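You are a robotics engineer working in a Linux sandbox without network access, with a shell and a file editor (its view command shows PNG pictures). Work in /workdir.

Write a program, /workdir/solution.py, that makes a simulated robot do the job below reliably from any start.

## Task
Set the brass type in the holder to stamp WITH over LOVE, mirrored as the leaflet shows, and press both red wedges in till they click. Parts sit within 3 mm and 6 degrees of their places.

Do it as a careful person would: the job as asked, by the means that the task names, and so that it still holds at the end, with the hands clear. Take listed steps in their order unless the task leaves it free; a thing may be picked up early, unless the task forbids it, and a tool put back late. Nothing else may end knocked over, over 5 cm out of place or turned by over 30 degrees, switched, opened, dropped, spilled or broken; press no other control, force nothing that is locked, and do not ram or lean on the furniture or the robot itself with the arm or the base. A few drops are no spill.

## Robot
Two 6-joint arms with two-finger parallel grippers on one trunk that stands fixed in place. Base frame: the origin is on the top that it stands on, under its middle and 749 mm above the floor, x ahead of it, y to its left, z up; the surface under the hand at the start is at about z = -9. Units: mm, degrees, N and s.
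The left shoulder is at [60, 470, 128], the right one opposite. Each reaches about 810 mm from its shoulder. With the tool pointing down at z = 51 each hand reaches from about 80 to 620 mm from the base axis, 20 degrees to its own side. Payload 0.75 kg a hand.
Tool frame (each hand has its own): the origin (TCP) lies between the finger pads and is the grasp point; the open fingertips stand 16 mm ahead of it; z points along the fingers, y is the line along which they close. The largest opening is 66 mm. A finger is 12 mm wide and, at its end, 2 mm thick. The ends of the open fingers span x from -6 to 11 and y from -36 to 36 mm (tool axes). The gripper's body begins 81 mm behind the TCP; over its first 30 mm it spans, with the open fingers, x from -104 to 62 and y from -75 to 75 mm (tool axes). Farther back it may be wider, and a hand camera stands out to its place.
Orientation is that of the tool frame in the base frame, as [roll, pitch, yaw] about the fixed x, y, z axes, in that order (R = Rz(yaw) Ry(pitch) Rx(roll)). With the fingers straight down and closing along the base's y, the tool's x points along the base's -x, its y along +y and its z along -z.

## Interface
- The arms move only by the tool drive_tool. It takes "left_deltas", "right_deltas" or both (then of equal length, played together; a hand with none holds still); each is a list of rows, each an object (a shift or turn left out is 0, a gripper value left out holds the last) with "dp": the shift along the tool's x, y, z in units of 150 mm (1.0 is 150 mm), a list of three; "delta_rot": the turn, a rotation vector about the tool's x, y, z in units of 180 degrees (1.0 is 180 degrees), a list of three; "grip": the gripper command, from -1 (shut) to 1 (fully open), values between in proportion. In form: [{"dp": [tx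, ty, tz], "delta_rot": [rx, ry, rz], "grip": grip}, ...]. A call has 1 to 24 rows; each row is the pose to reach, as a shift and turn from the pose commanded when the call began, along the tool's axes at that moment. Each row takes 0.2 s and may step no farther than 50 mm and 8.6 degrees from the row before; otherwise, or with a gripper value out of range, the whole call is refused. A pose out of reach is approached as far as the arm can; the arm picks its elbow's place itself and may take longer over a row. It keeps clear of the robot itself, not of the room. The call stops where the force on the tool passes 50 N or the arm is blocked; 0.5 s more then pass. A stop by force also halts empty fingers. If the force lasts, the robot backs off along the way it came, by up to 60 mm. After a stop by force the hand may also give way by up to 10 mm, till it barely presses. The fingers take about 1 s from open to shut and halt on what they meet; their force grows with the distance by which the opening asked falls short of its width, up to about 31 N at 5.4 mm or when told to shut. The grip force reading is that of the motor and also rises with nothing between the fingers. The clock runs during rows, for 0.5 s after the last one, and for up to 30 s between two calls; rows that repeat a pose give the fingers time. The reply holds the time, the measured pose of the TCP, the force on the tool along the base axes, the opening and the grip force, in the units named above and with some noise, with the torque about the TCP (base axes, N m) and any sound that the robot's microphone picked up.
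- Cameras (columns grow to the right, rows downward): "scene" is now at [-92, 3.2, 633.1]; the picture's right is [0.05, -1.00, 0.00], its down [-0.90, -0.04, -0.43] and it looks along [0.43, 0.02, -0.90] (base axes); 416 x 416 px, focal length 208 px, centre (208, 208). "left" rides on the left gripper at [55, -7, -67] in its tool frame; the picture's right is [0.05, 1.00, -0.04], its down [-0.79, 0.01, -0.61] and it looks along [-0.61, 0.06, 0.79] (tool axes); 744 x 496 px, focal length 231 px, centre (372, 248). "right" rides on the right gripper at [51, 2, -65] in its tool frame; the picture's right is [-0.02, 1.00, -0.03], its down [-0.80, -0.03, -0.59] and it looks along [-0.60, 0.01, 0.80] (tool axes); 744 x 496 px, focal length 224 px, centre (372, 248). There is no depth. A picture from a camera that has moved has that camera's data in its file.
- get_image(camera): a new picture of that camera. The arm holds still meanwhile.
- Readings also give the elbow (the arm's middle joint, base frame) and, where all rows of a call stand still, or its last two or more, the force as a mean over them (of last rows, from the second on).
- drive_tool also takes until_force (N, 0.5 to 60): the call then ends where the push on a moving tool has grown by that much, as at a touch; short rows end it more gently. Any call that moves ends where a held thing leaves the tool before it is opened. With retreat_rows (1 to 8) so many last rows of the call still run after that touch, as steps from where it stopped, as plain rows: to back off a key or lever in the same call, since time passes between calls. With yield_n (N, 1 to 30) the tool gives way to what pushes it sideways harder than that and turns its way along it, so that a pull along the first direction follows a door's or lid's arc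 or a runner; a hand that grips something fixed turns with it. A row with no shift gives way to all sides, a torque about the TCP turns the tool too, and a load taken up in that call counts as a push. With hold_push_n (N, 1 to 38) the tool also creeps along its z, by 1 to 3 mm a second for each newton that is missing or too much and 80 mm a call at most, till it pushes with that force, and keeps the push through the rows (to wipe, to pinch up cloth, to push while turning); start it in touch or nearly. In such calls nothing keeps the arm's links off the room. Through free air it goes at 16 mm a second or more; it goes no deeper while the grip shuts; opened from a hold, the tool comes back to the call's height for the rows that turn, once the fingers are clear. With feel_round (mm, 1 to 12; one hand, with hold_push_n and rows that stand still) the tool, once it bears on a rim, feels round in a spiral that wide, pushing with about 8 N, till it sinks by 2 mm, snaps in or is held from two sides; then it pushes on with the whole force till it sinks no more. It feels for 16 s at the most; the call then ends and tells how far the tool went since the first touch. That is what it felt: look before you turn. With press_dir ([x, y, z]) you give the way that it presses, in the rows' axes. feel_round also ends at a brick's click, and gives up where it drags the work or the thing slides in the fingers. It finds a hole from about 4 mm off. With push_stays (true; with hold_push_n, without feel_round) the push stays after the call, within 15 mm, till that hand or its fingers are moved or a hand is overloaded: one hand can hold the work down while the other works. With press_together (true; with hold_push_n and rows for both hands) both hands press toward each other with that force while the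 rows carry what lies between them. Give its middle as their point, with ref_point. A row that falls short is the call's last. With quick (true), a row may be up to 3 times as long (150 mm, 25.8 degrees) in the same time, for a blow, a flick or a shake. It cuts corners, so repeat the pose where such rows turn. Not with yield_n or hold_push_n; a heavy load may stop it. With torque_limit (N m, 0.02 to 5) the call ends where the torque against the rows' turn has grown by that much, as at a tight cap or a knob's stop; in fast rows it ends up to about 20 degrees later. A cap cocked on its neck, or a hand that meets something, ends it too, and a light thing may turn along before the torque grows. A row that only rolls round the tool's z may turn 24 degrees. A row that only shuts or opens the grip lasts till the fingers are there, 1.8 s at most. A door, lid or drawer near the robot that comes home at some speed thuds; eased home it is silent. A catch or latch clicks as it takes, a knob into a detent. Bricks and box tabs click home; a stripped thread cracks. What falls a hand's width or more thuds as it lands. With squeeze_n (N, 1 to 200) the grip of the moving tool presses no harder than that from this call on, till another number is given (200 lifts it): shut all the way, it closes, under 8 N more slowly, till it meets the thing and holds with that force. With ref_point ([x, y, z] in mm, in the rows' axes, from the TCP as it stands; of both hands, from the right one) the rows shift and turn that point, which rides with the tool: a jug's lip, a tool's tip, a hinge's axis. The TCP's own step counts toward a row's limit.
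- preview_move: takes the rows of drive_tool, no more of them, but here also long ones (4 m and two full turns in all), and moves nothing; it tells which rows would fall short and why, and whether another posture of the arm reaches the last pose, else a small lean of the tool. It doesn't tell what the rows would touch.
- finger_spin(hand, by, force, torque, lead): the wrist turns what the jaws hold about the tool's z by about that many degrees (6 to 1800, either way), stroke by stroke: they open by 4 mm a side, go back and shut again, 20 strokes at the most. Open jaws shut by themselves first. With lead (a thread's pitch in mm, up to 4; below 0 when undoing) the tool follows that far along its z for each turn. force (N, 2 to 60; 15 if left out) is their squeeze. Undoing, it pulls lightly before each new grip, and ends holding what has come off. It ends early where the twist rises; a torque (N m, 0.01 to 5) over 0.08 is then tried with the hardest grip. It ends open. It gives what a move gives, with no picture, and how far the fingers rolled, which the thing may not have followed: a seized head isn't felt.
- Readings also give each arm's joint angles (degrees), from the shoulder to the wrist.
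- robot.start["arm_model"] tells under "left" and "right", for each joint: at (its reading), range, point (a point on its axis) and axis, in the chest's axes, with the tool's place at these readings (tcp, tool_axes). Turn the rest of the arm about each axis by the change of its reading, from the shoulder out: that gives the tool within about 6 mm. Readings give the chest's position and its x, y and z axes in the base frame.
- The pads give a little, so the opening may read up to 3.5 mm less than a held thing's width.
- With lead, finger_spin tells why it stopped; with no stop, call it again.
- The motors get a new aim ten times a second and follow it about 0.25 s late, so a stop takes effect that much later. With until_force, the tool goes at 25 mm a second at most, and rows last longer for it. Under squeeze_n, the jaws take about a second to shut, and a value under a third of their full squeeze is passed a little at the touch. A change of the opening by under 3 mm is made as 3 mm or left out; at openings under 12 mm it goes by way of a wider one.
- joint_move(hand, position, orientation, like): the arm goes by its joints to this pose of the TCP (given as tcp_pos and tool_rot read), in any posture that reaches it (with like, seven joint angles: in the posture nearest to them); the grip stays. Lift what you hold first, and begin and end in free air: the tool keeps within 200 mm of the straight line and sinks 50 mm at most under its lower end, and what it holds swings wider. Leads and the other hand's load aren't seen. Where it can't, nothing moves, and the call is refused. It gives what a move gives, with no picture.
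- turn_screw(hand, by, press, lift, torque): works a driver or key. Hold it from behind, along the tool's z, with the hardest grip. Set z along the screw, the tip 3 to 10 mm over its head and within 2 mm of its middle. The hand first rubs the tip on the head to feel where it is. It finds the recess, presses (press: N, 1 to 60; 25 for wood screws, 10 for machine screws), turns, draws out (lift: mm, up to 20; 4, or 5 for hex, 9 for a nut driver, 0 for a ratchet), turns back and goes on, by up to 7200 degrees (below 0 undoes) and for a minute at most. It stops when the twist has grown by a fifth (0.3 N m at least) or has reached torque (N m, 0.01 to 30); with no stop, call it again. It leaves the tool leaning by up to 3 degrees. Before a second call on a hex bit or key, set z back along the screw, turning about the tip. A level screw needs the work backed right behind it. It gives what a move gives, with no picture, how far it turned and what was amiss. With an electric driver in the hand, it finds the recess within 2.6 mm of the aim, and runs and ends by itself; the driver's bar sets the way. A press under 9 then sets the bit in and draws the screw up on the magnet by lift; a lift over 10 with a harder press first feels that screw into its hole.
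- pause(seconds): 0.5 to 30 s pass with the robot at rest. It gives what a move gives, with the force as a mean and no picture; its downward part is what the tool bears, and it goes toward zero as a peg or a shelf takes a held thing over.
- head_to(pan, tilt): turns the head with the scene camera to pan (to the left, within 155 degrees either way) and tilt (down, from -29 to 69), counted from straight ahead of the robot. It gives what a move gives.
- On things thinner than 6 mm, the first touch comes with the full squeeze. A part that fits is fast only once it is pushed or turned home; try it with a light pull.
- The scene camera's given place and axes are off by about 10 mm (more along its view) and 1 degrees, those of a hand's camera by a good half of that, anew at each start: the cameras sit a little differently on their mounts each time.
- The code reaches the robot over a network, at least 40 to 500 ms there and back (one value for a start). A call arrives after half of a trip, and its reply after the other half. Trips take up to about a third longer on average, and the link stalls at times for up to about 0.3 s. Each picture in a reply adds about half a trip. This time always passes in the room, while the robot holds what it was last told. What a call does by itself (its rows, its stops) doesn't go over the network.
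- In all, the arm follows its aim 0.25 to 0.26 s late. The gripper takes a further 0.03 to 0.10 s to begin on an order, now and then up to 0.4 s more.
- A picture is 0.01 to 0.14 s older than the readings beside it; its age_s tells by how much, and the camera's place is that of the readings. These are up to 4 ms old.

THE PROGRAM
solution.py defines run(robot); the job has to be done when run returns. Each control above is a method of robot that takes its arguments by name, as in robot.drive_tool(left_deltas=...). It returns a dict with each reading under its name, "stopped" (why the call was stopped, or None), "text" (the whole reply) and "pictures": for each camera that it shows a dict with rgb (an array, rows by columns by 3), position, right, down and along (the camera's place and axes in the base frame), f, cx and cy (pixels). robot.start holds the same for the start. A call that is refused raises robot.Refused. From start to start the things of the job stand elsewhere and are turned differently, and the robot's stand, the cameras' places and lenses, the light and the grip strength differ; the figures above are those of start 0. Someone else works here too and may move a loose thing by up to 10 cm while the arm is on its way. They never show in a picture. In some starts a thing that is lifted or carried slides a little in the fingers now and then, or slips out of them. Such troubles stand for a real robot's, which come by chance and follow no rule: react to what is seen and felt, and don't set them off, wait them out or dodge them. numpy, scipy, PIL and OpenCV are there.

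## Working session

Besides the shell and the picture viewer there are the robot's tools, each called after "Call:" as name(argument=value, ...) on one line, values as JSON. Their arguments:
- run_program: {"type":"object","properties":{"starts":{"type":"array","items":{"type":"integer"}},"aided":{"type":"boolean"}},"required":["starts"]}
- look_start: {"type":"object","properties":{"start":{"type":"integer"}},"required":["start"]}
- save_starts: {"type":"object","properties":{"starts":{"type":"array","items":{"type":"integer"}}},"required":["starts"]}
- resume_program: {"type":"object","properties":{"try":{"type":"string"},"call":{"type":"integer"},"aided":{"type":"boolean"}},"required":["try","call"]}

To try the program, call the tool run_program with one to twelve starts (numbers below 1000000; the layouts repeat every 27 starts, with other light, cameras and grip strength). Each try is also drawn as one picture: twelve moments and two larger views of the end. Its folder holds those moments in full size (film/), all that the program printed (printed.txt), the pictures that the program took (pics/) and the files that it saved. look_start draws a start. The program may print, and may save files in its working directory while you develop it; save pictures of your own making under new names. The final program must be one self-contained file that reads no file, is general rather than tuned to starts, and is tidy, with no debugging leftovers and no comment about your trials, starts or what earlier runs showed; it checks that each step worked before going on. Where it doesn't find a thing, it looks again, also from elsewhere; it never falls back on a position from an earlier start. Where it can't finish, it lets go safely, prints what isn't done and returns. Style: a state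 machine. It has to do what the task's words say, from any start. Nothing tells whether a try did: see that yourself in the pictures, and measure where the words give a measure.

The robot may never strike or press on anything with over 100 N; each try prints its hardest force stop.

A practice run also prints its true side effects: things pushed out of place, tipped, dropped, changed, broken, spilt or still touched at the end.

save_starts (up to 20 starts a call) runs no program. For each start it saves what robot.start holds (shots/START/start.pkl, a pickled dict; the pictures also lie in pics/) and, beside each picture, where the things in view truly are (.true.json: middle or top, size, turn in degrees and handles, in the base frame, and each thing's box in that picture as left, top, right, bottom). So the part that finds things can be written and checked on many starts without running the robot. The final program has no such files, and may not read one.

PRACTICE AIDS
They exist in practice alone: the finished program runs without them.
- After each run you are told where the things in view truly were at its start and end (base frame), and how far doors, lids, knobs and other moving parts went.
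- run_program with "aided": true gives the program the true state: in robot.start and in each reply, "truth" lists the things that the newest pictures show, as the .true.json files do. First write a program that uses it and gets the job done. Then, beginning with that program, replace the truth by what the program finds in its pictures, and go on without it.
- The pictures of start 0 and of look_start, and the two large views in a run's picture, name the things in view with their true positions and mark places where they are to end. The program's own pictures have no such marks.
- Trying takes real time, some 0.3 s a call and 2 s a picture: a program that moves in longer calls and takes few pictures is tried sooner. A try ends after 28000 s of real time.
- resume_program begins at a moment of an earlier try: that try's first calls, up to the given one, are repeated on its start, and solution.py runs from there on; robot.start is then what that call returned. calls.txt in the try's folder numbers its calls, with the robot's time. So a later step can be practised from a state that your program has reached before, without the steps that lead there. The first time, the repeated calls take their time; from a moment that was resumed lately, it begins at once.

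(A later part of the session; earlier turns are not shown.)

```bash
cd /workdir && cat src/00_head.py src/10_geometry.py src/15_kinematics.py src/20_tracking.py
```

```text
"""Sets the brass type WITH over LOVE in the holder and locks both lines with their wedges.

Lengths are in mm and poses are 4 x 4 matrices. The arms' readings are too rough for this job,
so every grasp and every insertion is steered by the hand's camera, which sees the fingers,
the part and the holder in one picture.
"""
import itertools
import re
from contextlib import suppress
from dataclasses import dataclass, field
from enum import Enum, auto
from functools import lru_cache

import cv2
import numpy as np
from scipy.ndimage import distance_transform_edt, gaussian_filter
from scipy.spatial import ConvexHull
from scipy.spatial.transform import Rotation


# ------------------------------------------------------------------------------- geometry

DEG = np.pi / 180
UP = np.array([0.0, 0.0, 1.0])


def pose(position=(0, 0, 0), rotation=np.eye(3)):
    out = np.eye(4)
    out[:3, :3], out[:3, 3] = rotation, position
    return out


def spin(vector):
    return cv2.Rodrigues(np.asarray(vector, float))[0]


def spin_of(rotation):
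    return Rotation.from_matrix(rotation).as_rotvec()


def rot_x(angle):
    return spin((angle, 0, 0))


def rot_y(angle):
    return spin((0, angle, 0))


def rot_z(angle):
    return spin((0, 0, angle))


def inverse(frame):
    return pose(-frame[:3, :3].T @ frame[:3, 3], frame[:3, :3].T)


def apply(frame, points):
    return np.asarray(points) @ frame[:3, :3].T + frame[:3, 3]


def shifted(frame, shift):
    return pose(frame[:3, 3] + shift, frame[:3, :3])


def nudged(frame, step):
    """The frame shifted by step[:3] and turned about its origin by step[3:], in outer axes."""
    return pose(frame[:3, 3] + step[:3], spin(step[3:6]) @ frame[:3, :3])


def difference(new, old):
    """The step that nudges old to new."""
    return np.r_[new[:3, 3] - old[:3, 3], spin_of(new[:3, :3] @ old[:3, :3].T)]


def norm(vectors):
    return np.linalg.norm(vectors, axis=-1)


def unit(vectors):
    return vectors / np.maximum(norm(vectors), 1e-9)[..., None]


def yaw_of(frame, axis=0):
    return np.arctan2(frame[1, axis], frame[0, axis])


def spread(mm, degrees):
    """Standard deviations of a pose, from one or three values each for shift and turn."""
    return np.r_[np.broadcast_to(mm, 3), np.broadcast_to(degrees, 3) * DEG]


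def box(xs, ys, zs):
    return np.array(list(itertools.product(xs, ys, zs)), float)


class Solid:
    """A convex body: its corners, and its planes with normals . x + offsets <= 0 inside."""

    def __init__(self, corners, planes=None):
        self.corners = np.asarray(corners, float)
        if planes is None:
            planes = np.unique(ConvexHull(self.corners).equations.round(5), axis=0)
        self.normals, self.offsets = planes[:, :3], planes[:, 3]

    def at(self, frame, margin=0.0, scale=1.0):
        normals = self.normals @ frame[:3, :3].T
        offsets = self.offsets * scale - normals @ frame[:3, 3] - margin
        return Solid(apply(frame, self.corners * scale), np.c_[normals, offsets])

    def hides(self, points):
        """Which of the points this body covers, seen from the origin."""
        slope = points @ self.normals.T
        slope[np.abs(slope) < 1e-9] = 1e-9
        crossing = -self.offsets / slope
        enter = np.where(slope < 0, crossing, 0).max(1)
        leave = np.where(slope > 0, crossing, 1).min(1)
        return np.maximum(enter, 0) < np.minimum(leave, 1)

    def faces(self):
        """The corners of each face, anticlockwise from outside."""
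        for normal, offset in zip(self.normals, self.offsets):
            ring = self.corners[np.abs(self.corners @ normal + offset) < 0.01]
            spokes = ring - ring.mean(0)
            yield ring[np.argsort(np.arctan2(spokes @ np.cross(normal, spokes[0]), spokes @ spokes[0]))]


# ------------------------------------------------------------------------------ arm geometry

SHOULDERS = {"left": np.array([60.0, 470.0, 128.0]), "right": np.array([60.0, -470.0, 128.0])}
UPPER_ARM, ELBOW_CRANK, FOREARM, HAND_LENGTH = 305.85, 11.227 * DEG, 300.0, 199.7
FINGERTIPS = pose((3.4, 0, 16))
JOINT_LIMITS = np.array([(-175, 175), (-104, 70), (2, 178), (-175, 175), (-105, 126), (-175, 175)]) * DEG


def linkage(side, joints):
    """The tool's pose, and a point on each joint's axis with that axis."""
    shoulder = SHOULDERS[side]
    waist = rot_z(joints[0])
    elbow = shoulder + waist @ rot_y(joints[1] + ELBOW_CRANK)[:, 2] * UPPER_ARM
    forearm = waist @ rot_y(joints[1] + joints[2]) @ rot_z(joints[3])
    wrist = elbow + forearm[:, 2] * FOREARM
    hand = forearm @ rot_y(joints[4]) @ rot_z(joints[5])
    points = np.array([shoulder, shoulder, elbow, wrist, wrist, wrist])
    axes = np.array([UP, waist[:, 1], waist[:, 1], forearm[:, 2], forearm[:, 1], hand[:, 2]])
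    return pose(wrist + hand[:, 2] * HAND_LENGTH, hand), points, axes


def joints_for(side, tools):
    """Joint angles for one or many tool poses, elbow up. Out of reach, the arm is stretched out."""
    wrist = tools[..., :3, 3] - tools[..., :3, 2] * HAND_LENGTH - SHOULDERS[side]
    waist = np.arctan2(wrist[..., 1], wrist[..., 0])
    bend = np.arccos(np.clip((norm(wrist) ** 2 - UPPER_ARM ** 2 - FOREARM ** 2) / (2 * UPPER_ARM * FOREARM), -1, 1))
    upper = (np.arctan2(norm(wrist[..., :2]), wrist[..., 2])
             - np.arctan2(FOREARM * np.sin(bend), UPPER_ARM + FOREARM * np.cos(bend)))
    hand = Rotation.from_euler("ZY", np.stack([waist, upper + bend], -1)).inv().as_matrix() @ tools[..., :3, :3]
    return np.stack([waist, upper - ELBOW_CRANK, bend + ELBOW_CRANK, np.arctan2(hand[..., 1, 2], hand[..., 0, 2]),
                     np.arccos(np.clip(hand[..., 2, 2], -1, 1)), np.arctan2(hand[..., 2, 1], -hand[..., 2, 0])], -1)


def joint_loads(side, joints):
    """Roughly the torque that the arm's weight puts on each joint, in N m."""
    tool, points, axes = linkage(side, joints)
    centres = [(points[1] + 2 * points[2]) / 3, (points[2] + points[3]) / 2, points[3] + 75 * tool[:3, 2]]
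    loads = np.zeros(6)
    for centre, weight, bearers in zip(centres, (8.0, 7.0, 8.0), (2, 3, 6)):
        loads[:bearers] += np.sum(np.cross(centre - points, -weight * UP) * axes, 1)[:bearers] / 1000
    return loads



def jacobian(side, joints):
    tool, points, axes = linkage(side, joints)
    return np.c_[np.cross(axes, tool[:3, 3] - points), axes].T

# ------------------------------------------------------------------- fitting models to pictures

BRIGHT, DARK, RED, BRASS, METAL, CREASE = range(6)
EDGE_CONTRAST = np.array([0.035, 0.05, 0.035, 0.03, 0.02, 0.03])


class View:
    """One picture. Each of its layers is high on one kind of surface."""

    def __init__(self, picture):
        self.rgb = picture["rgb"].astype(np.float32)
        self.focal = picture["f"]
        self.centre = np.array([picture["cx"], picture["cy"]]) - 0.5
        self.size = np.array(self.rgb.shape[1::-1])
        axes = np.c_[picture["right"], picture["down"], picture["along"]]
        self.given = pose(picture["position"], spin(spin_of(axes)))
        self.pose = self.given
        self.covers = []
        self.known_slopes = {}
        red, green, blue = cv2.split(cv2.GaussianBlur(self.rgb, (0, 0), 0.6))
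        light = 0.4 * red + 0.5 * green + 0.1 * blue
        self.level = cv2.GaussianBlur(light, (0, 0), 2.0) + 25
        self.layers = [light, -light, red - 1.4 * green, 0.2 * red + 0.6 * green - 1.4 * blue,
                       0.7 * red + 0.5 * blue - green, red]

    def slopes(self, layer, blur):
        """Which way a layer rises at each pixel; the length nears 1 at clear edges."""
        if (layer, blur) not in self.known_slopes:
            smooth = cv2.GaussianBlur(self.layers[layer], (0, 0), blur)
            slope = np.dstack(np.gradient(smooth)[::-1]) * blur / self.level[..., None]
            self.known_slopes[layer, blur] = slope / (norm(slope)[..., None] + 1.5 * EDGE_CONTRAST[layer])
        return self.known_slopes[layer, blur]

    def project(self, points):
        """Pixels of points that are given in the camera's frame."""
        return points[..., :2] / np.maximum(points[..., 2:], 1.0) * self.focal + self.centre

    def rays(self, pixels):
        flat = (np.asarray(pixels, float) - self.centre) / self.focal
        return np.concatenate([flat, np.ones_like(flat[..., :1])], -1) @ self.pose[:3, :3].T

    def on_plane(self, pixels, height):
        rays = self.rays(pixels)
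        return self.pose[:3, 3] + rays * (height - self.pose[2, 3]) / np.minimum(rays[..., 2:], -0.02)

    def shows(self, points, covers=()):
        """Which points, given in the camera's frame, are in the picture and not covered."""
        pixels = self.project(points)
        seen = (points[:, 2] > 15) & np.all((pixels > 3) & (pixels < self.size - 4), 1)
        for solid in (*self.covers, *covers):
            seen[seen] = ~solid.hides(points[seen])
        return seen


def sample(layer, pixels):
    return cv2.remap(layer, pixels.astype(np.float32), None, cv2.INTER_CUBIC,
                     borderMode=cv2.BORDER_REPLICATE)


class Model:
    """Points along a thing's edges. Each borders on a face that is high in one layer of a view."""

    def __init__(self, solids=()):
        self.solids = list(solids)
        self.table = np.zeros((0, 13))

    def add_edge(self, start, end, normal, layer, spacing, other=(0, 0, 0), trim=0.5):
        """The face lies to the left of the edge. With the other face's normal, the edge counts
        only where it is part of the outline, and a crease only where it isn't."""
        start, end = np.asarray(start, float), np.asarray(end, float)
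        length, way = norm(end - start), unit(end - start)
        count = max(1, round((length - 2 * trim) / spacing))
        along = trim + (np.arange(count) + 0.5) / count * (length - 2 * trim)
        rest = np.tile(np.r_[way * (length - 2 * trim) / count, normal, other, layer], (count, 1))
        self.table = np.r_[self.table, np.c_[start + along[:, None] * way, rest]]

    def add_ring(self, ring, normal, layer, spacing, trim=0.5):
        for start, end in zip(ring, np.roll(ring, -1, 0)):
            self.add_edge(start, end, normal, layer, spacing, trim=trim)

    def add_outline(self, solid, layer, spacing, skip=None):
        for normal, ring in zip(solid.normals, solid.faces()):
            if skip is not None and normal @ skip > 0.99:
                continue
            for start, end in zip(ring, np.roll(ring, -1, 0)):
                away = np.abs(solid.normals @ (start + end) / 2 + solid.offsets)
                other = solid.normals[np.argmin(away + (solid.normals @ normal > 0.9999))]
                self.add_edge(start, end, normal, layer, spacing, other)

    def visible(self, view, frame, scale, covers=()):
        """The edge points in sight (camera frame), with their normals in the picture, their layers
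        and their weights, which are low where the points crowd together."""
        turn = frame[:3, :3].T
        points = apply(frame, self.table[:, :3] * scale)
        sight = unit(points)
        face, other = (-np.sum(self.table[:, first:first + 3] @ turn * sight, 1) for first in (6, 9))
        seen = np.where(self.table[:, 12] == CREASE, np.minimum(face, other) > 0.15, (face > 0.05) & (other <= 0.05))
        own = [solid.at(frame, -0.05, scale) for solid in self.solids]
        seen[seen] = view.shows(points[seen], (*covers, *own))
        points = points[seen]
        way = view.project(points + self.table[seen, 3:6] @ turn) - view.project(points)
        return points, unit(way[:, ::-1] * (1, -1)), self.table[seen, 12].astype(int), np.minimum(norm(way) / 2, 1)


def find_edges(view, pixels, normals, layers, reach):
    """How far along its normal each point's nearest clear edge lies; NaN where there is none."""
    steps = np.arange(-reach - 1.5, reach + 1.6, 0.5)
    lines = pixels[:, None] + steps[:, None] * normals[:, None]
    aside = 0.7 * normals[:, None, ::-1] * (1, -1)
    values = np.zeros(lines.shape[:2])
    for layer in np.unique(layers):
        rows = layers == layer
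        values[rows] = sum(sample(view.layers[layer], lines[rows] + side * aside[rows])
                           for side in (-1, 1)) / 2
    slope = values[:, 2:] - values[:, :-2]
    slope = np.where(layers[:, None] == CREASE, np.abs(slope), slope)
    before, peak, after = slope[:, :-2], slope[:, 1:-1], slope[:, 2:]
    strength = peak / sample(view.level, lines[:, 2:-2]) / EDGE_CONTRAST[layers, None]
    strength *= (peak >= before) & (peak > after) & (strength > 1)
    best = np.argmax(np.sqrt(np.abs(strength)) * np.exp(-(steps[2:-2] / reach) ** 2), 1)
    at = np.arange(len(best)), best
    bend = np.minimum(before[at] - 2 * peak[at] + after[at], -1e-6)
    return np.where(strength[at] > 0, steps[2 + best] + 0.25 * (before[at] - after[at]) / bend, np.nan)


def edge_slopes(view, points, normals, origin):
    """How the points move along their normals in the picture when the model is nudged."""
    depth = points[:, 2:]
    shift = np.c_[normals, -np.sum(normals * points[:, :2], 1, keepdims=True) / depth] * view.focal / depth
    return np.c_[shift, np.cross(points - origin, shift)]


@dataclass
class Fit:
    """A model's pose in a camera's frame, with what the picture says for it."""
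    frame: np.ndarray
    support: float = 0.0
    count: int = 0
    information: np.ndarray = field(default_factory=lambda: np.zeros((6, 6)))


def fit_model(view, model, frame, scale, doubt, reaches=(6, 4, 3, 2, 2), covers=(), prior=None):
    """Draws a model on to the edges of a picture. doubt is the covariance about the prior pose."""
    prior = frame if prior is None else prior
    stiffness = np.diag(np.r_[np.zeros(6), np.full(len(EDGE_CONTRAST), 1 / 0.2 ** 2)])
    stiffness[:6, :6] = np.linalg.inv(doubt)
    fit = Fit(frame)
    for reach in reaches:
        points, normals, layers, shares = model.visible(view, frame, scale, covers)
        if len(points) < 12:
            return Fit(frame)
        gaps = find_edges(view, view.project(points), normals, layers, reach)
        found = ~np.isnan(gaps)
        if found.sum() < 8:
            return Fit(frame, count=len(points))
        bloom = np.eye(len(EDGE_CONTRAST))[layers]
        slopes, gaps = np.c_[edge_slopes(view, points, normals, frame[:3, 3]), bloom][found], gaps[found]
        pull = stiffness[:, :6] @ difference(prior, frame)
        rest = gaps
        for width in (reach, reach / 2, reach / 3, reach / 4):
            weights = shares[found] / (1 + (rest / width) ** 2) / (0.3 * reach) ** 2
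            normal_matrix = slopes.T @ (slopes * weights[:, None])
            step = np.linalg.solve(normal_matrix + stiffness, slopes.T @ (weights * gaps) + pull)
            rest = gaps - slopes @ step
        frame = nudged(frame, step)
        coupling = normal_matrix[:6, 6:]
        lost = coupling @ np.linalg.solve((normal_matrix + stiffness)[6:, 6:], coupling.T)
        support = shares[found] @ np.exp(-rest ** 2) / shares.sum()
        fit = Fit(frame, support, len(points), normal_matrix[:6, :6] - lost)
    return fit


def edge_scores(view, model, frame, scale, shifts, covers, blur):
    """How well a model lies on the picture's edges under each of these shifts."""
    points, normals, layers, shares = model.visible(view, frame, scale, covers)
    scores, total = np.zeros(len(shifts)), 3.0
    for layer in np.unique(layers):
        rows = np.flatnonzero(layers == layer)[::1 + len(points) // 150]
        pixels = np.clip(view.project(points[rows] + shifts[:, None]).round().astype(int), 0, view.size - 1)
        rises = np.sum(view.slopes(layer, blur)[pixels[..., 1], pixels[..., 0]] * normals[rows], 2)
        scores += (np.abs(rises) if layer == CREASE else rises) @ shares[rows]
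        total += shares[rows].sum()
    return scores / total


def rough_poses(view, model, frames, scale, shifts, count, covers=(), blur=2.0):
    """Of these poses of a model, each under all these shifts, those that lie best on edges."""
    results = []
    for frame in frames:
        scores = edge_scores(view, model, frame, scale, shifts, covers, blur)
        for _ in range(count):
            best = np.argmax(scores)
            results.append((scores[best], shifted(frame, shifts[best])))
            scores[norm(shifts - shifts[best]) < 3] = -np.inf
    return [found for _, found in sorted(results, key=lambda result: -result[0])[:count]]
```

```bash
cd /workdir && cat src/30_models.py src/40_detection.py src/42_examine.py
```

```text
# ------------------------------------------------------------------------- shapes of the things

FINGER_EDGE = np.array([(-19.4, 4.03, -40), (-4.93, -0.05, 0), (4.93, -0.05, 0), (4.93, 1.69, 0), (8.51, 9.77, -18)])
FINGER_ROOT = [(-5, 2, 0), (-27, 5, -61), (22, 5, -61), (-27, 24, -61), (22, 24, -61), (15, 20, -38)]
FINGER = [Solid(np.r_[FINGER_EDGE, FINGER_ROOT] * (1, side, 1)) for side in (1, -1)]


def finger_model(opening):
    model = Model()
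    for side in (1, -1):
        corners = (FINGER_EDGE + (0, opening / 2, 0)) * (1, side, 1)
        for first in (0, 1, 3):
            model.add_edge(*corners[first:first + 2][::-side], (0.6, 0, -0.8), DARK, 1.0, trim=1.0)
    return model


def finger_solids(tool, opening, margin):
    return [solid.at(tool @ pose((0, side * opening / 2, 0)), margin)
            for side, solid in zip((1, -1), FINGER)]


def rectangle(x_from, x_to, y_from, y_to, height):
    return np.array([(x_from, y_from, height), (x_to, y_from, height),
                     (x_to, y_to, height), (x_from, y_to, height)], float)



CHANNEL_LENGTH, CHANNEL_WIDTH, CHANNEL_DEPTH, LINE_OFFSET = 102.2, 25.8, 10.0, 24.0
HOLDER_FLOOR, TRAY_FLOOR, TRAY_RIM = 12.0, 5.0, 9.0


@lru_cache(None)
def holder_model():
    """The holder's frame lies in the channels' floor, x along the lines and y up the letters."""
    model = Model([Solid(box((-84.4, 84.4), (-55.4, 55.4), (-HOLDER_FLOOR, -1.2)))])
    end, inner, outer = CHANNEL_LENGTH / 2, LINE_OFFSET - CHANNEL_WIDTH / 2, LINE_OFFSET + CHANNEL_WIDTH / 2

    def add_face(xs, ys, height, layer, spacing):
        model.add_ring(rectangle(*sorted(xs), *sorted(ys), height), UP, layer, spacing, trim=1.5)

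    def add_wall(xs, ys, lead_x, lead_y):
        top = np.add(xs, lead_x), np.add(ys, lead_y)
        model.solids.append(Solid(np.r_[box(xs, ys, (0, CHANNEL_DEPTH - 3)), box(*top, (CHANNEL_DEPTH,))]))
        add_face(*top, CHANNEL_DEPTH, BRIGHT, 3.0)

    add_wall((-end, end), (-inner, inner), (-0.2, 0.2), (1.5, -1.5))
    for side in (1, -1):
        add_wall((-end, end), (side * outer, side * 50.1), (-0.2, 0.2), (side * 1.5, 0))
        add_wall((side * end, side * 80.1), (-50.1, 50.1), (side * 1.55, 0), 0)
        add_face((-end, end), (side * inner, side * outer), 0, BRIGHT, 4.0)
        add_face((side * 80, side * 106.6), (-11.5, 11.5), -8.4, METAL, 4.0)
    add_face((-84.4, 84.4), (-55.4, 55.4), -1.2, METAL, 8.0)
    return model


def both_halves(right):
    right = np.array(right, float)
    return np.r_[right, (right[::-1] * (-1, 1))[right[::-1, 0] > 0]]


def with_foot(head, flip=(1, -1), order=-1):
    return np.r_[head, np.array(head)[::order] * flip]


def oval(half_width, half_height):
    angles = np.arange(0, 360, 15) * DEG
    return np.c_[half_width * np.cos(angles), half_height * np.sin(angles)]


WEDGE = "wedge"
BODY_DEPTH, BODY_HEIGHT, TYPE_HEIGHT, WEDGE_HEIGHT = 25.0, 21.0, 23.5, 21.5
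REVERSIBLE = ("I", "H", "O", "N", WEDGE)
WIDTHS = dict(W=30, I=12, T=20, H=23, L=19, O=22.6, V=25.8, E=17.6, N=21.5, A=27.2, F=16.4, wedge=16)
GLYPHS = dict(
    W=[both_halves([(0, 4.2), (3.7, -9.6), (7.3, -9.6), (11.1, 7.3), (13.6, 7.3), (13.6, 9.6), (6.2, 9.6),
                    (6.2, 7.3), (7.75, 7.3), (5.25, -3.2), (1.75, 9.6)])],
    I=[both_halves(with_foot([(4.55, -9.6), (4.55, -7.3), (2.1, -7.3)]))],
    T=[both_halves([(3.7, -9.6), (3.7, -7.3), (2.05, -7.3), (2.05, 6.75), (6.25, 6.75), (6.25, 3.4),
                    (8.45, 3.4), (8.45, 9.6)])],
    H=[both_halves(with_foot([(4.3, -1.45), (4.3, -7.3), (2.65, -7.3), (2.65, -9.6), (10.15, -9.6),
                              (10.15, -7.3), (8.45, -7.3)]))],
    L=[np.array([(-7.85, -9.6), (7.85, -9.6), (7.85, -7.3), (6.3, -7.3), (6.3, 7.3), (7.85, 7.3), (7.85, 9.6),
                 (0.55, 9.6), (0.55, 7.3), (2.2, 7.3), (2.2, -6.75), (-5.65, -6.75), (-5.65, -3.4),
                 (-7.85, -3.4)])],
    O=[oval(9.85, 9.7), oval(5.75, 6.75)[::-1]],
    V=[both_halves([(1.8, -9.6), (8.4, 7.3), (11.35, 7.3), (11.35, 9.6), (3.85, 9.6), (3.85, 7.3), (4.9, 7.3),
                    (0, -4.7)])],
    E=[with_foot([(5.6, 7.3), (7.3, 7.3), (7.3, 9.6), (-7.3, 9.6), (-7.3, 3.8), (-5.05, 3.8), (-5.05, 6.75),
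                  (1.55, 6.75), (1.55, 1.35), (-3.45, 1.35)])],
    N=[with_foot([(3.4, 3.0), (3.4, -7.3), (1.7, -7.3), (1.7, -9.6), (9.25, -9.6), (9.25, -7.3), (7.5, -7.3),
                  (7.5, 7.3), (9.25, 7.3), (9.25, 9.6), (1.7, 9.6), (1.7, 7.3), (2.4, 7.3)], (-1, -1), 1)],
    A=[both_halves([(4.7, -4.6), (5.8, -7.3), (4.65, -7.3), (4.65, -9.6), (12.1, -9.6), (12.1, -7.3),
                    (9.2, -7.3), (1.8, 9.6)]), both_halves([(0, 5.4), (3.4, -2.2)])],
    F=[np.array([(-0.8, -9.6), (6.7, -9.6), (6.7, -7.3), (4.95, -7.3), (4.95, 7.3), (6.7, 7.3), (6.7, 9.6),
                 (-6.7, 9.6), (-6.7, 3.8), (-4.45, 3.8), (-4.45, 6.75), (0.85, 6.75), (0.85, 1.35),
                 (-2.6, 1.35), (-2.6, -1.35), (0.85, -1.35), (0.85, -7.3), (-0.8, -7.3)])])


@lru_cache(None)
def body_of(name):
    """A part's frame lies in the middle of its foot, x along the line and y up the letter."""
    x, y = WIDTHS[name] / 2, BODY_DEPTH / 2
    height, (cut_x, cut_y, cut_z) = (WEDGE_HEIGHT, (4, 1, 7.2)) if name == WEDGE else (BODY_HEIGHT, (1, 1, 1.5))
    return Solid(np.r_[box((-x, x), (-y, y), (cut_z, height)), rectangle(cut_x - x, x - cut_x, cut_y - y, y - cut_y, 0)])


@lru_cache(None)
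def block_model(name):
    model = Model([body_of(name)])
    model.add_outline(body_of(name), RED if name == WEDGE else BRASS, 2.5)
    model.add_outline(body_of(name), CREASE, 8.0)
    return model


@lru_cache(None)
def part_model(name, tumbled=False):
    model = Model([body_of(name)])
    if name == WEDGE:
        model.add_outline(body_of(name), RED, 1.0)
        model.add_outline(body_of(name), CREASE, 3.0)
        return model
    model.add_outline(body_of(name), BRASS, 1.5, skip=UP)
    if tumbled:
        model.add_outline(body_of(name), CREASE, 4.0, skip=UP)
    x, y = WIDTHS[name] / 2 - 0.5, BODY_DEPTH / 2 - 0.5
    model.add_ring(rectangle(-x, x, -y, y, BODY_HEIGHT), UP, DARK, 1.5)
    for ring in GLYPHS[name]:
        model.add_ring(np.c_[ring * 1.007, np.full(len(ring), TYPE_HEIGHT)], UP, BRIGHT, 1.2, trim=0.3)
    return model


def size_of(name):
    return np.array([WIDTHS[name], BODY_DEPTH, WEDGE_HEIGHT if name == WEDGE else TYPE_HEIGHT])


@dataclass(eq=False)
class Part:
    """A letter or a wedge, with how well the picture that it was found in agrees with it."""
    name: str
    frame: np.ndarray
    scale: float
    score: float = 1.0

    @classmethod
    def resting(cls, name, scale, spot, rotation):
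        """The part as it lies, so turned, with its middle over a spot on the ground."""
        size = size_of(name) * scale
        middle = spot + UP * (np.abs(rotation[2]) @ size / 2)
        return cls(name, pose(middle - rotation[:, 2] * size[2] / 2, rotation), scale)

    def at(self, frame):
        return Part(self.name, frame, self.scale, self.score)

    @property
    def size(self):
        return size_of(self.name) * self.scale

    @property
    def middle(self):
        return apply(self.frame, UP * self.size / 2)

    @property
    def ground(self):
        return self.middle[2] - np.abs(self.frame[2, :3]) @ self.size / 2

    @property
    def tumbled(self):
        return self.frame[2, 2] < 0.8

    @property
    def model(self):
        return part_model(self.name, self.tumbled)

    def solid(self, margin=0.0):
        return body_of(self.name).at(self.frame, margin, self.scale)

# ---------------------------------------------------------- finding parts with a hand's camera

SURE = 0.87
FACE_YAWS = np.arange(0, 360, 12) * DEG
UPRIGHT = np.eye(3)
ON_SIDE = rot_y(90 * DEG)
RESTS = (UPRIGHT, ON_SIDE, rot_x(90 * DEG), rot_x(180 * DEG))


def draw_face(name, yaw, pixels, step):
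    """A letter's face from above, dark with a bright glyph, on a square of middling brightness."""
    fine = 4
    canvas = np.full((pixels * fine, pixels * fine), 0.65, np.float32)
    x, y = WIDTHS[name] / 2 - 0.5, BODY_DEPTH / 2 - 0.5
    for rings, shade in (([rectangle(-x, x, -y, y, 0)[:, :2]], 0.15), (GLYPHS[name], 1.0)):
        corners = [(ring @ rot_z(yaw)[:2, :2].T / step + pixels / 2) * fine - 0.5 for ring in rings]
        cv2.fillPoly(canvas, [np.round(ring * 8).astype(np.int32) for ring in corners], shade, shift=3)
    return cv2.resize(canvas, (pixels, pixels), interpolation=cv2.INTER_AREA)


@lru_cache(None)
def face_patterns():
    """Each letter's face under each yaw, and masks of the faces with a narrow border, as columns."""
    patterns, masks = [], []
    for name, yaw in itertools.product(GLYPHS, FACE_YAWS):
        mask = np.all(np.abs(plane_grid(31, 1.3) @ rot_z(yaw)) < size_of(name) / 2 + 1.5, 2).ravel()
        pattern = cv2.GaussianBlur(draw_face(name, yaw, 31, 1.3), (0, 0), 0.8).ravel()
        patterns.append(unit((pattern - pattern[mask].mean()) * mask) / np.sqrt(mask.sum()))
        masks.append(mask / mask.sum())
    return np.array(patterns, np.float32).T, np.array(masks, np.float32).T


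def plane_grid(pixels, step):
    """A square of points round the origin, with x along the columns and y along the rows."""
    x, y = np.meshgrid(*[(np.arange(pixels) - (pixels - 1) / 2) * step] * 2)
    return np.dstack([x, y, np.zeros_like(x)])


def likeness(view, part, covers=()):
    """The correlation between a letter's glyph and what the picture shows in its place."""
    flat = plane_grid(60, 0.5)
    points = apply(inverse(view.pose) @ part.frame, (flat + UP * TYPE_HEIGHT) * part.scale)
    inside = (np.abs(flat[..., 0]) < WIDTHS[part.name] / 2 - 2) & (np.abs(flat[..., 1]) < BODY_DEPTH / 2 - 2)
    inside[inside] = view.shows(points[inside], covers)
    if inside.sum() < 400:
        return 0.0
    drawn = cv2.GaussianBlur(draw_face(part.name, 0, 60, 0.5), (0, 0), 1.6 * points[30, 30, 2] / view.focal)
    return np.corrcoef(drawn[inside], sample(view.layers[BRIGHT], view.project(points))[inside] + 1e-3 * drawn[inside])[0, 1]


def in_camera(view, deviations, axes=np.eye(3)):
    """The covariance in a camera's axes of a pose with these deviations along the given axes."""
    turn = np.kron(np.eye(2), view.pose[:3, :3].T @ axes)
    return turn @ np.diag(deviations ** 2) @ turn.T


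def fit_part(view, part, doubt, covers=(), reaches=(4, 3, 2, 1.5), search=0):
    """The part drawn on to the picture, after a search of so many mm across the line of sight."""
    model, prior = part.model, inverse(view.pose) @ part.frame
    starts = [prior]
    if search:
        across = np.linalg.svd(prior[None, :3, 3])[2][::-1]
        shifts = box(*[np.arange(-search, search + 0.1, 0.8)] * 2, (0,)) @ across
        starts += rough_poses(view, model, [prior], part.scale, shifts, 2, covers, blur=1.2)
    fits = [fit_model(view, model, start, part.scale, doubt, reaches, covers, prior) for start in starts]
    fit = max(fits, key=lambda each: each.support)
    found = Part(part.name, view.pose @ fit.frame, part.scale, fit.support)
    if part.name != WEDGE and not part.tumbled and unit(fit.frame[:3, 3]) @ fit.frame[:3, 2] < -0.45:
        found.score = (fit.support + 2 * likeness(view, found, covers)) / 3
    return found


def face_matches(view, centre, scale, radius):
    """Spots on the ground where a letter may stand, and how well each letter matches there under each yaw."""
    step = 1.3 * scale
    ground = plane_grid(int(2 * radius / step), step) + centre
    points = apply(inverse(view.pose), ground + UP * TYPE_HEIGHT * scale)
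    plan = cv2.GaussianBlur(np.log(sample(view.layers[BRIGHT], view.project(points)).clip(0) + 40), (0, 0), 0.6)
    inner = np.s_[15:-15, 15:-15]
    busy = cv2.blur((plan - cv2.blur(plan, (7, 7))) ** 2, (11, 11))[inner] > 0.008
    busy[busy] = view.shows(points[inner][busy])
    windows = np.lib.stride_tricks.sliding_window_view(plan, (31, 31))[busy].reshape(-1, 31 * 31)
    patterns, masks = face_patterns()
    matches = windows @ patterns / np.sqrt(windows ** 2 @ masks - (windows @ masks) ** 2 + 0.015)
    return ground[inner][busy], matches.reshape(-1, len(GLYPHS), len(FACE_YAWS))


def upright_letters(view, centre, scale, radius):
    """The letters that stand round this point on the ground."""
    spots, matches = face_matches(view, centre, scale, radius)
    left, letters = matches.max((1, 2)), []
    while np.any(left > 0.5) and len(letters) < 20:
        away, fits = norm(spots - spots[left.argmax()]), []
        near = matches[away < 9]
        for letter in np.argsort(-near.max((0, 2)))[:4]:
            spot, yaw = np.unravel_index(near[:, letter].argmax(), near[:, letter].shape)
            name = list(GLYPHS)[letter]
            for flip in (0, np.pi)[:1 if name in REVERSIBLE else 2]:
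                guess = Part.resting(name, scale, spots[away < 9][spot], rot_z(FACE_YAWS[yaw] + flip))
                fits.append(fit_part(view, guess, in_camera(view, spread(8, (1, 1, 8))), reaches=(2.5, 2, 1.5, 1.5)))
        letters.append(max(fits, key=lambda fit: fit.score))
        left[away < (18 if letters[-1].score >= SURE else 10) * scale] = 0
    return [letter for letter in letters if letter.score > 0.7
            and not any(other.score > letter.score and norm(other.middle - letter.middle) < 15 for other in letters)]


def tinted(view, name):
    """Which pixels have the colour of this part's sides."""
    red, green, blue = cv2.split(cv2.GaussianBlur(view.rgb, (0, 0), 0.8) + 4)
    if name == WEDGE:
        return (red > 1.75 * green) & (red * blue > 1.25 * green ** 2) & (red > 45)
    yellow = cv2.GaussianBlur(np.log(np.minimum(green, 1.05 * red) / blue), (0, 0), 1.0)
    return (cv2.morphologyEx(yellow, cv2.MORPH_TOPHAT, np.ones((71, 71), np.uint8)) > 0.3) & (yellow > 0.5)


def patches(mask, least=40):
    """The pixels of each connected part of a mask."""
    count, labels, stats, _ = cv2.connectedComponentsWithStats(mask.astype(np.uint8))
    return [np.argwhere(labels == label)[:, ::-1] for label in range(1, count) if stats[label, cv2.CC_STAT_AREA] >= least]


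def resting_wedge(view, scale, pixel, ground, covers):
    """The wedge that is seen at this pixel, if it rests flat on the ground."""
    fits = []
    shifts = box(*[np.arange(-6, 6.1, 1.0)] * 2, (0,)) @ view.pose[:3, :3]
    for rest in RESTS:
        height = Part.resting(WEDGE, scale, ground * UP, rest).middle[2]
        spot = np.r_[view.on_plane(pixel, height)[:2], ground]
        frames = [inverse(view.pose) @ Part.resting(WEDGE, scale, spot, rot_z(yaw * DEG) @ rest).frame
                  for yaw in range(0, 180, 10)]
        for frame in rough_poses(view, part_model(WEDGE), frames, scale, shifts, 2, covers, blur=1.5):
            wedge = fit_part(view, Part(WEDGE, view.pose @ frame, scale), in_camera(view, spread(4, (1, 1, 8))), covers)
            wedge.score -= 0.002 * max(abs(wedge.ground - ground) - 3, 0) ** 2
            fits.append(wedge)
    return max(fits, key=lambda fit: fit.score)


def held_part(view, part, hand, covers):
    """A part between the fingers: as it sat before, unless the picture shows that it has slid or swung."""
    doubt = in_camera(view, spread((0.4, 0.3, 0.4), 0.6), hand[:3, :3])
    steady = fit_part(view, part, doubt, covers, (2, 1.5, 1.5))
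    fingers = inverse(view.pose) @ hand
    frames = [fingers @ pose(rotation=rot_y(swing * DEG)) @ inverse(hand) @ part.frame for swing in range(-42, 43, 6)]
    shifts = box(np.arange(-9, 9.1, 0.9), (0,), np.arange(-9, 12.1, 1.2)) @ fingers[:3, :3].T
    doubt = in_camera(view, spread((1.5, 0.3, 1.5), (0.6, 4, 0.6)), hand[:3, :3])
    slid = max((fit_part(view, part.at(view.pose @ frame), doubt, covers, (3, 2, 1.5))
                for frame in rough_poses(view, part.model, frames, part.scale, shifts, 5, covers, blur=1.5)),
               key=lambda each: each.score)
    note("in hand", part.name, *[x for each in (steady, slid) for x in (each.score, (difference(inverse(hand) @ each.frame, inverse(hand) @ part.frame) / spread(1, 1)).round(1))])  #dev
    return slid if slid.score > steady.score + 0.05 else steady


def grounded(view, part, ground):
    """The part moved along the line of sight till it rests at this height."""
    sight = unit(part.middle - view.pose[:3, 3])
    return part.at(shifted(part.frame, sight * (ground - part.ground) / sight[2]))

# ------------------------------------------------- finding a part in any pose, from several views

BOX_TURNS = Rotation.create_group("O").as_matrix().round()


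def stray_spots(view, name, known, height):
    """Where the picture shows a part-sized patch of a part's colour that no known part explains."""
    mask = tinted(view, name).astype(np.uint8)
    for part in known:
        corners = apply(inverse(view.pose), part.middle + 1.4 * (part.solid().corners - part.middle))
        if corners[:, 2].min() > 20:
            cv2.fillConvexPoly(mask, cv2.convexHull(view.project(corners).astype(np.int32)), 0)
    spots = []
    for patch in patches(cv2.morphologyEx(mask, cv2.MORPH_OPEN, np.ones((4, 4), np.uint8))):
        outline = view.on_plane(cv2.convexHull(patch.astype(np.int32))[:, 0], height)
        if 80 < cv2.contourArea(outline[:, :2].astype(np.float32)) < 3000:
            spots.append(view.on_plane(patch.mean(0), height))
    return spots


def tinted_middle(views, name, spot, solids):
    """The place near a spot, outside the solids, that most views show in a part's colour."""
    points = box(*[np.arange(-36, 37, 3)] * 3) + spot
    votes = np.mean([sample(tinted(view, name).astype(np.float32), view.project(apply(inverse(view.pose), points))[None])[0]
                     for view in views], 0) ** 4
    for solid in solids:
        votes *= np.max(points @ solid.normals.T + solid.offsets, 1) > 1
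    return points[gaussian_filter(votes.reshape(25, 25, 25), 2.5, mode="constant").argmax()]


def edge_frames(views, name, spot, count):
    """The rotations whose axes run best along the edges of a part near this spot."""
    planes, weights = [], []
    for view in views:
        pixels = np.argwhere(cv2.dilate(tinted(view, name).astype(np.uint8), np.ones((5, 5), np.uint8)))[:, ::-1]
        pixels = pixels[norm(np.cross(unit(view.rays(pixels)), spot - view.pose[:3, 3])) < 25]
        for layer in (RED if name == WEDGE else BRASS, CREASE):
            slopes = view.slopes(layer, 1.2)[pixels[:, 1], pixels[:, 0]]
            planes.append(unit(np.cross(view.rays(pixels), view.rays(pixels + unit(slopes[:, ::-1] * (1, -1))))))
            weights.append((norm(slopes) - 0.35).clip(0))
    planes, weights = np.concatenate(planes), np.concatenate(weights)
    planes, weights = planes[weights > 0].astype(np.float32), weights[weights > 0].astype(np.float32)
    turns = Rotation.from_rotvec(box(*[np.arange(-45, 46, 6)] * 3) * DEG).as_matrix()
    along = np.array([np.exp(-(turn.T.astype(np.float32) @ planes.T / 0.07) ** 2) @ weights for turn in turns])
    scores, found = np.sqrt(along).sum(1), []
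    for _ in range(count):
        found.append(turns[scores.argmax()])
        scores[np.einsum("aij,bij->ab", turns, found[-1] @ BOX_TURNS).max(1) > 1 + 2 * np.cos(14 * DEG)] = 0
    return found


def turned(part, middle, rotation):
    """The part with this rotation and the middle of its body there."""
    return part.at(pose(middle - rotation[:, 2] * BODY_HEIGHT * part.scale / 2, rotation))


def black_on_face(view, part, covers):
    """How many more black spots a letter shows on its face than on its plain sides."""
    grid = box(*[np.linspace(-1, 1, 9)] * 3)
    grid = grid[np.sum(np.abs(grid) == 1, 1) == 1]
    frame = inverse(view.pose) @ part.frame
    points = apply(frame, (grid + UP) * (WIDTHS[part.name], BODY_DEPTH, BODY_HEIGHT) * part.scale / 2)
    seen = view.shows(points, covers) & (np.sum(np.trunc(grid) @ frame[:3, :3].T * unit(points), 1) < -0.25)
    _, green, blue = sample(view.rgb, view.project(points)[None])[0].T
    return np.where(grid[:, 2] == 1, 1, -1) @ (seen & (green < 60) & (green < 1.45 * blue + 3))


def fit_in_views(views, covers, part):
    """The part drawn on to several pictures. Its score falls where they disagree, and rises
    where they show its black face on the right side."""
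    for _ in range(3):
        fits = [fit_part(view, part, in_camera(view, spread(0.7, 2)), hiding, (4, 2.5, 2)) for view, hiding in zip(views, covers)]
        steps = np.array([difference(fit.frame, part.frame) for fit in fits])
        scores = np.array([fit.score for fit in fits])
        step = np.average(steps, 0, scores.clip(0.05) ** 4)
        part = part.at(nudged(part.frame, step))
    part.score = np.mean(scores * np.exp(-np.sum(((steps - step) / spread(8, 15)) ** 2, 1)))
    if part.name != WEDGE:
        part.score += 0.2 * np.tanh(sum(map(black_on_face, views, fits, covers)) / 25)
    return part


def examine(views, solids, guess):
    """The part that lies somehow near a guessed place, with solids that may hide it."""
    covers = [[solid.at(inverse(view.pose)) for solid in solids] for view in views]
    spot, shifts = tinted_middle(views, guess.name, guess.middle, solids), box(*[np.arange(-12, 13, 2)] * 3)
    placed = []
    for frame in edge_frames(views, guess.name, spot, 5):
        for order in itertools.permutations(range(3)):
            part = turned(guess, spot, frame[:, order] * np.linalg.det(frame[:, order]))
            scores = sum(edge_scores(view, block_model(part.name), inverse(view.pose) @ part.frame, part.scale,
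                                     shifts @ view.pose[:3, :3], hiding, 2.0) for view, hiding in zip(views, covers))
            placed.append((scores.max(), spot + shifts[scores.argmax()], part.frame[:3, :3]))
    fits = [fit_in_views(views, covers, turned(guess, middle, rotation * flip))
            for _, middle, rotation in sorted(placed, key=lambda each: -each[0])[:10]
            for flip in ((1, 1, 1), (1, -1, -1), (-1, 1, -1), (-1, -1, 1))[:2 if guess.name in REVERSIBLE else 4]]
    record("examined", fits=fits)  #dev
    return max(fits, key=lambda fit: fit.score)
```

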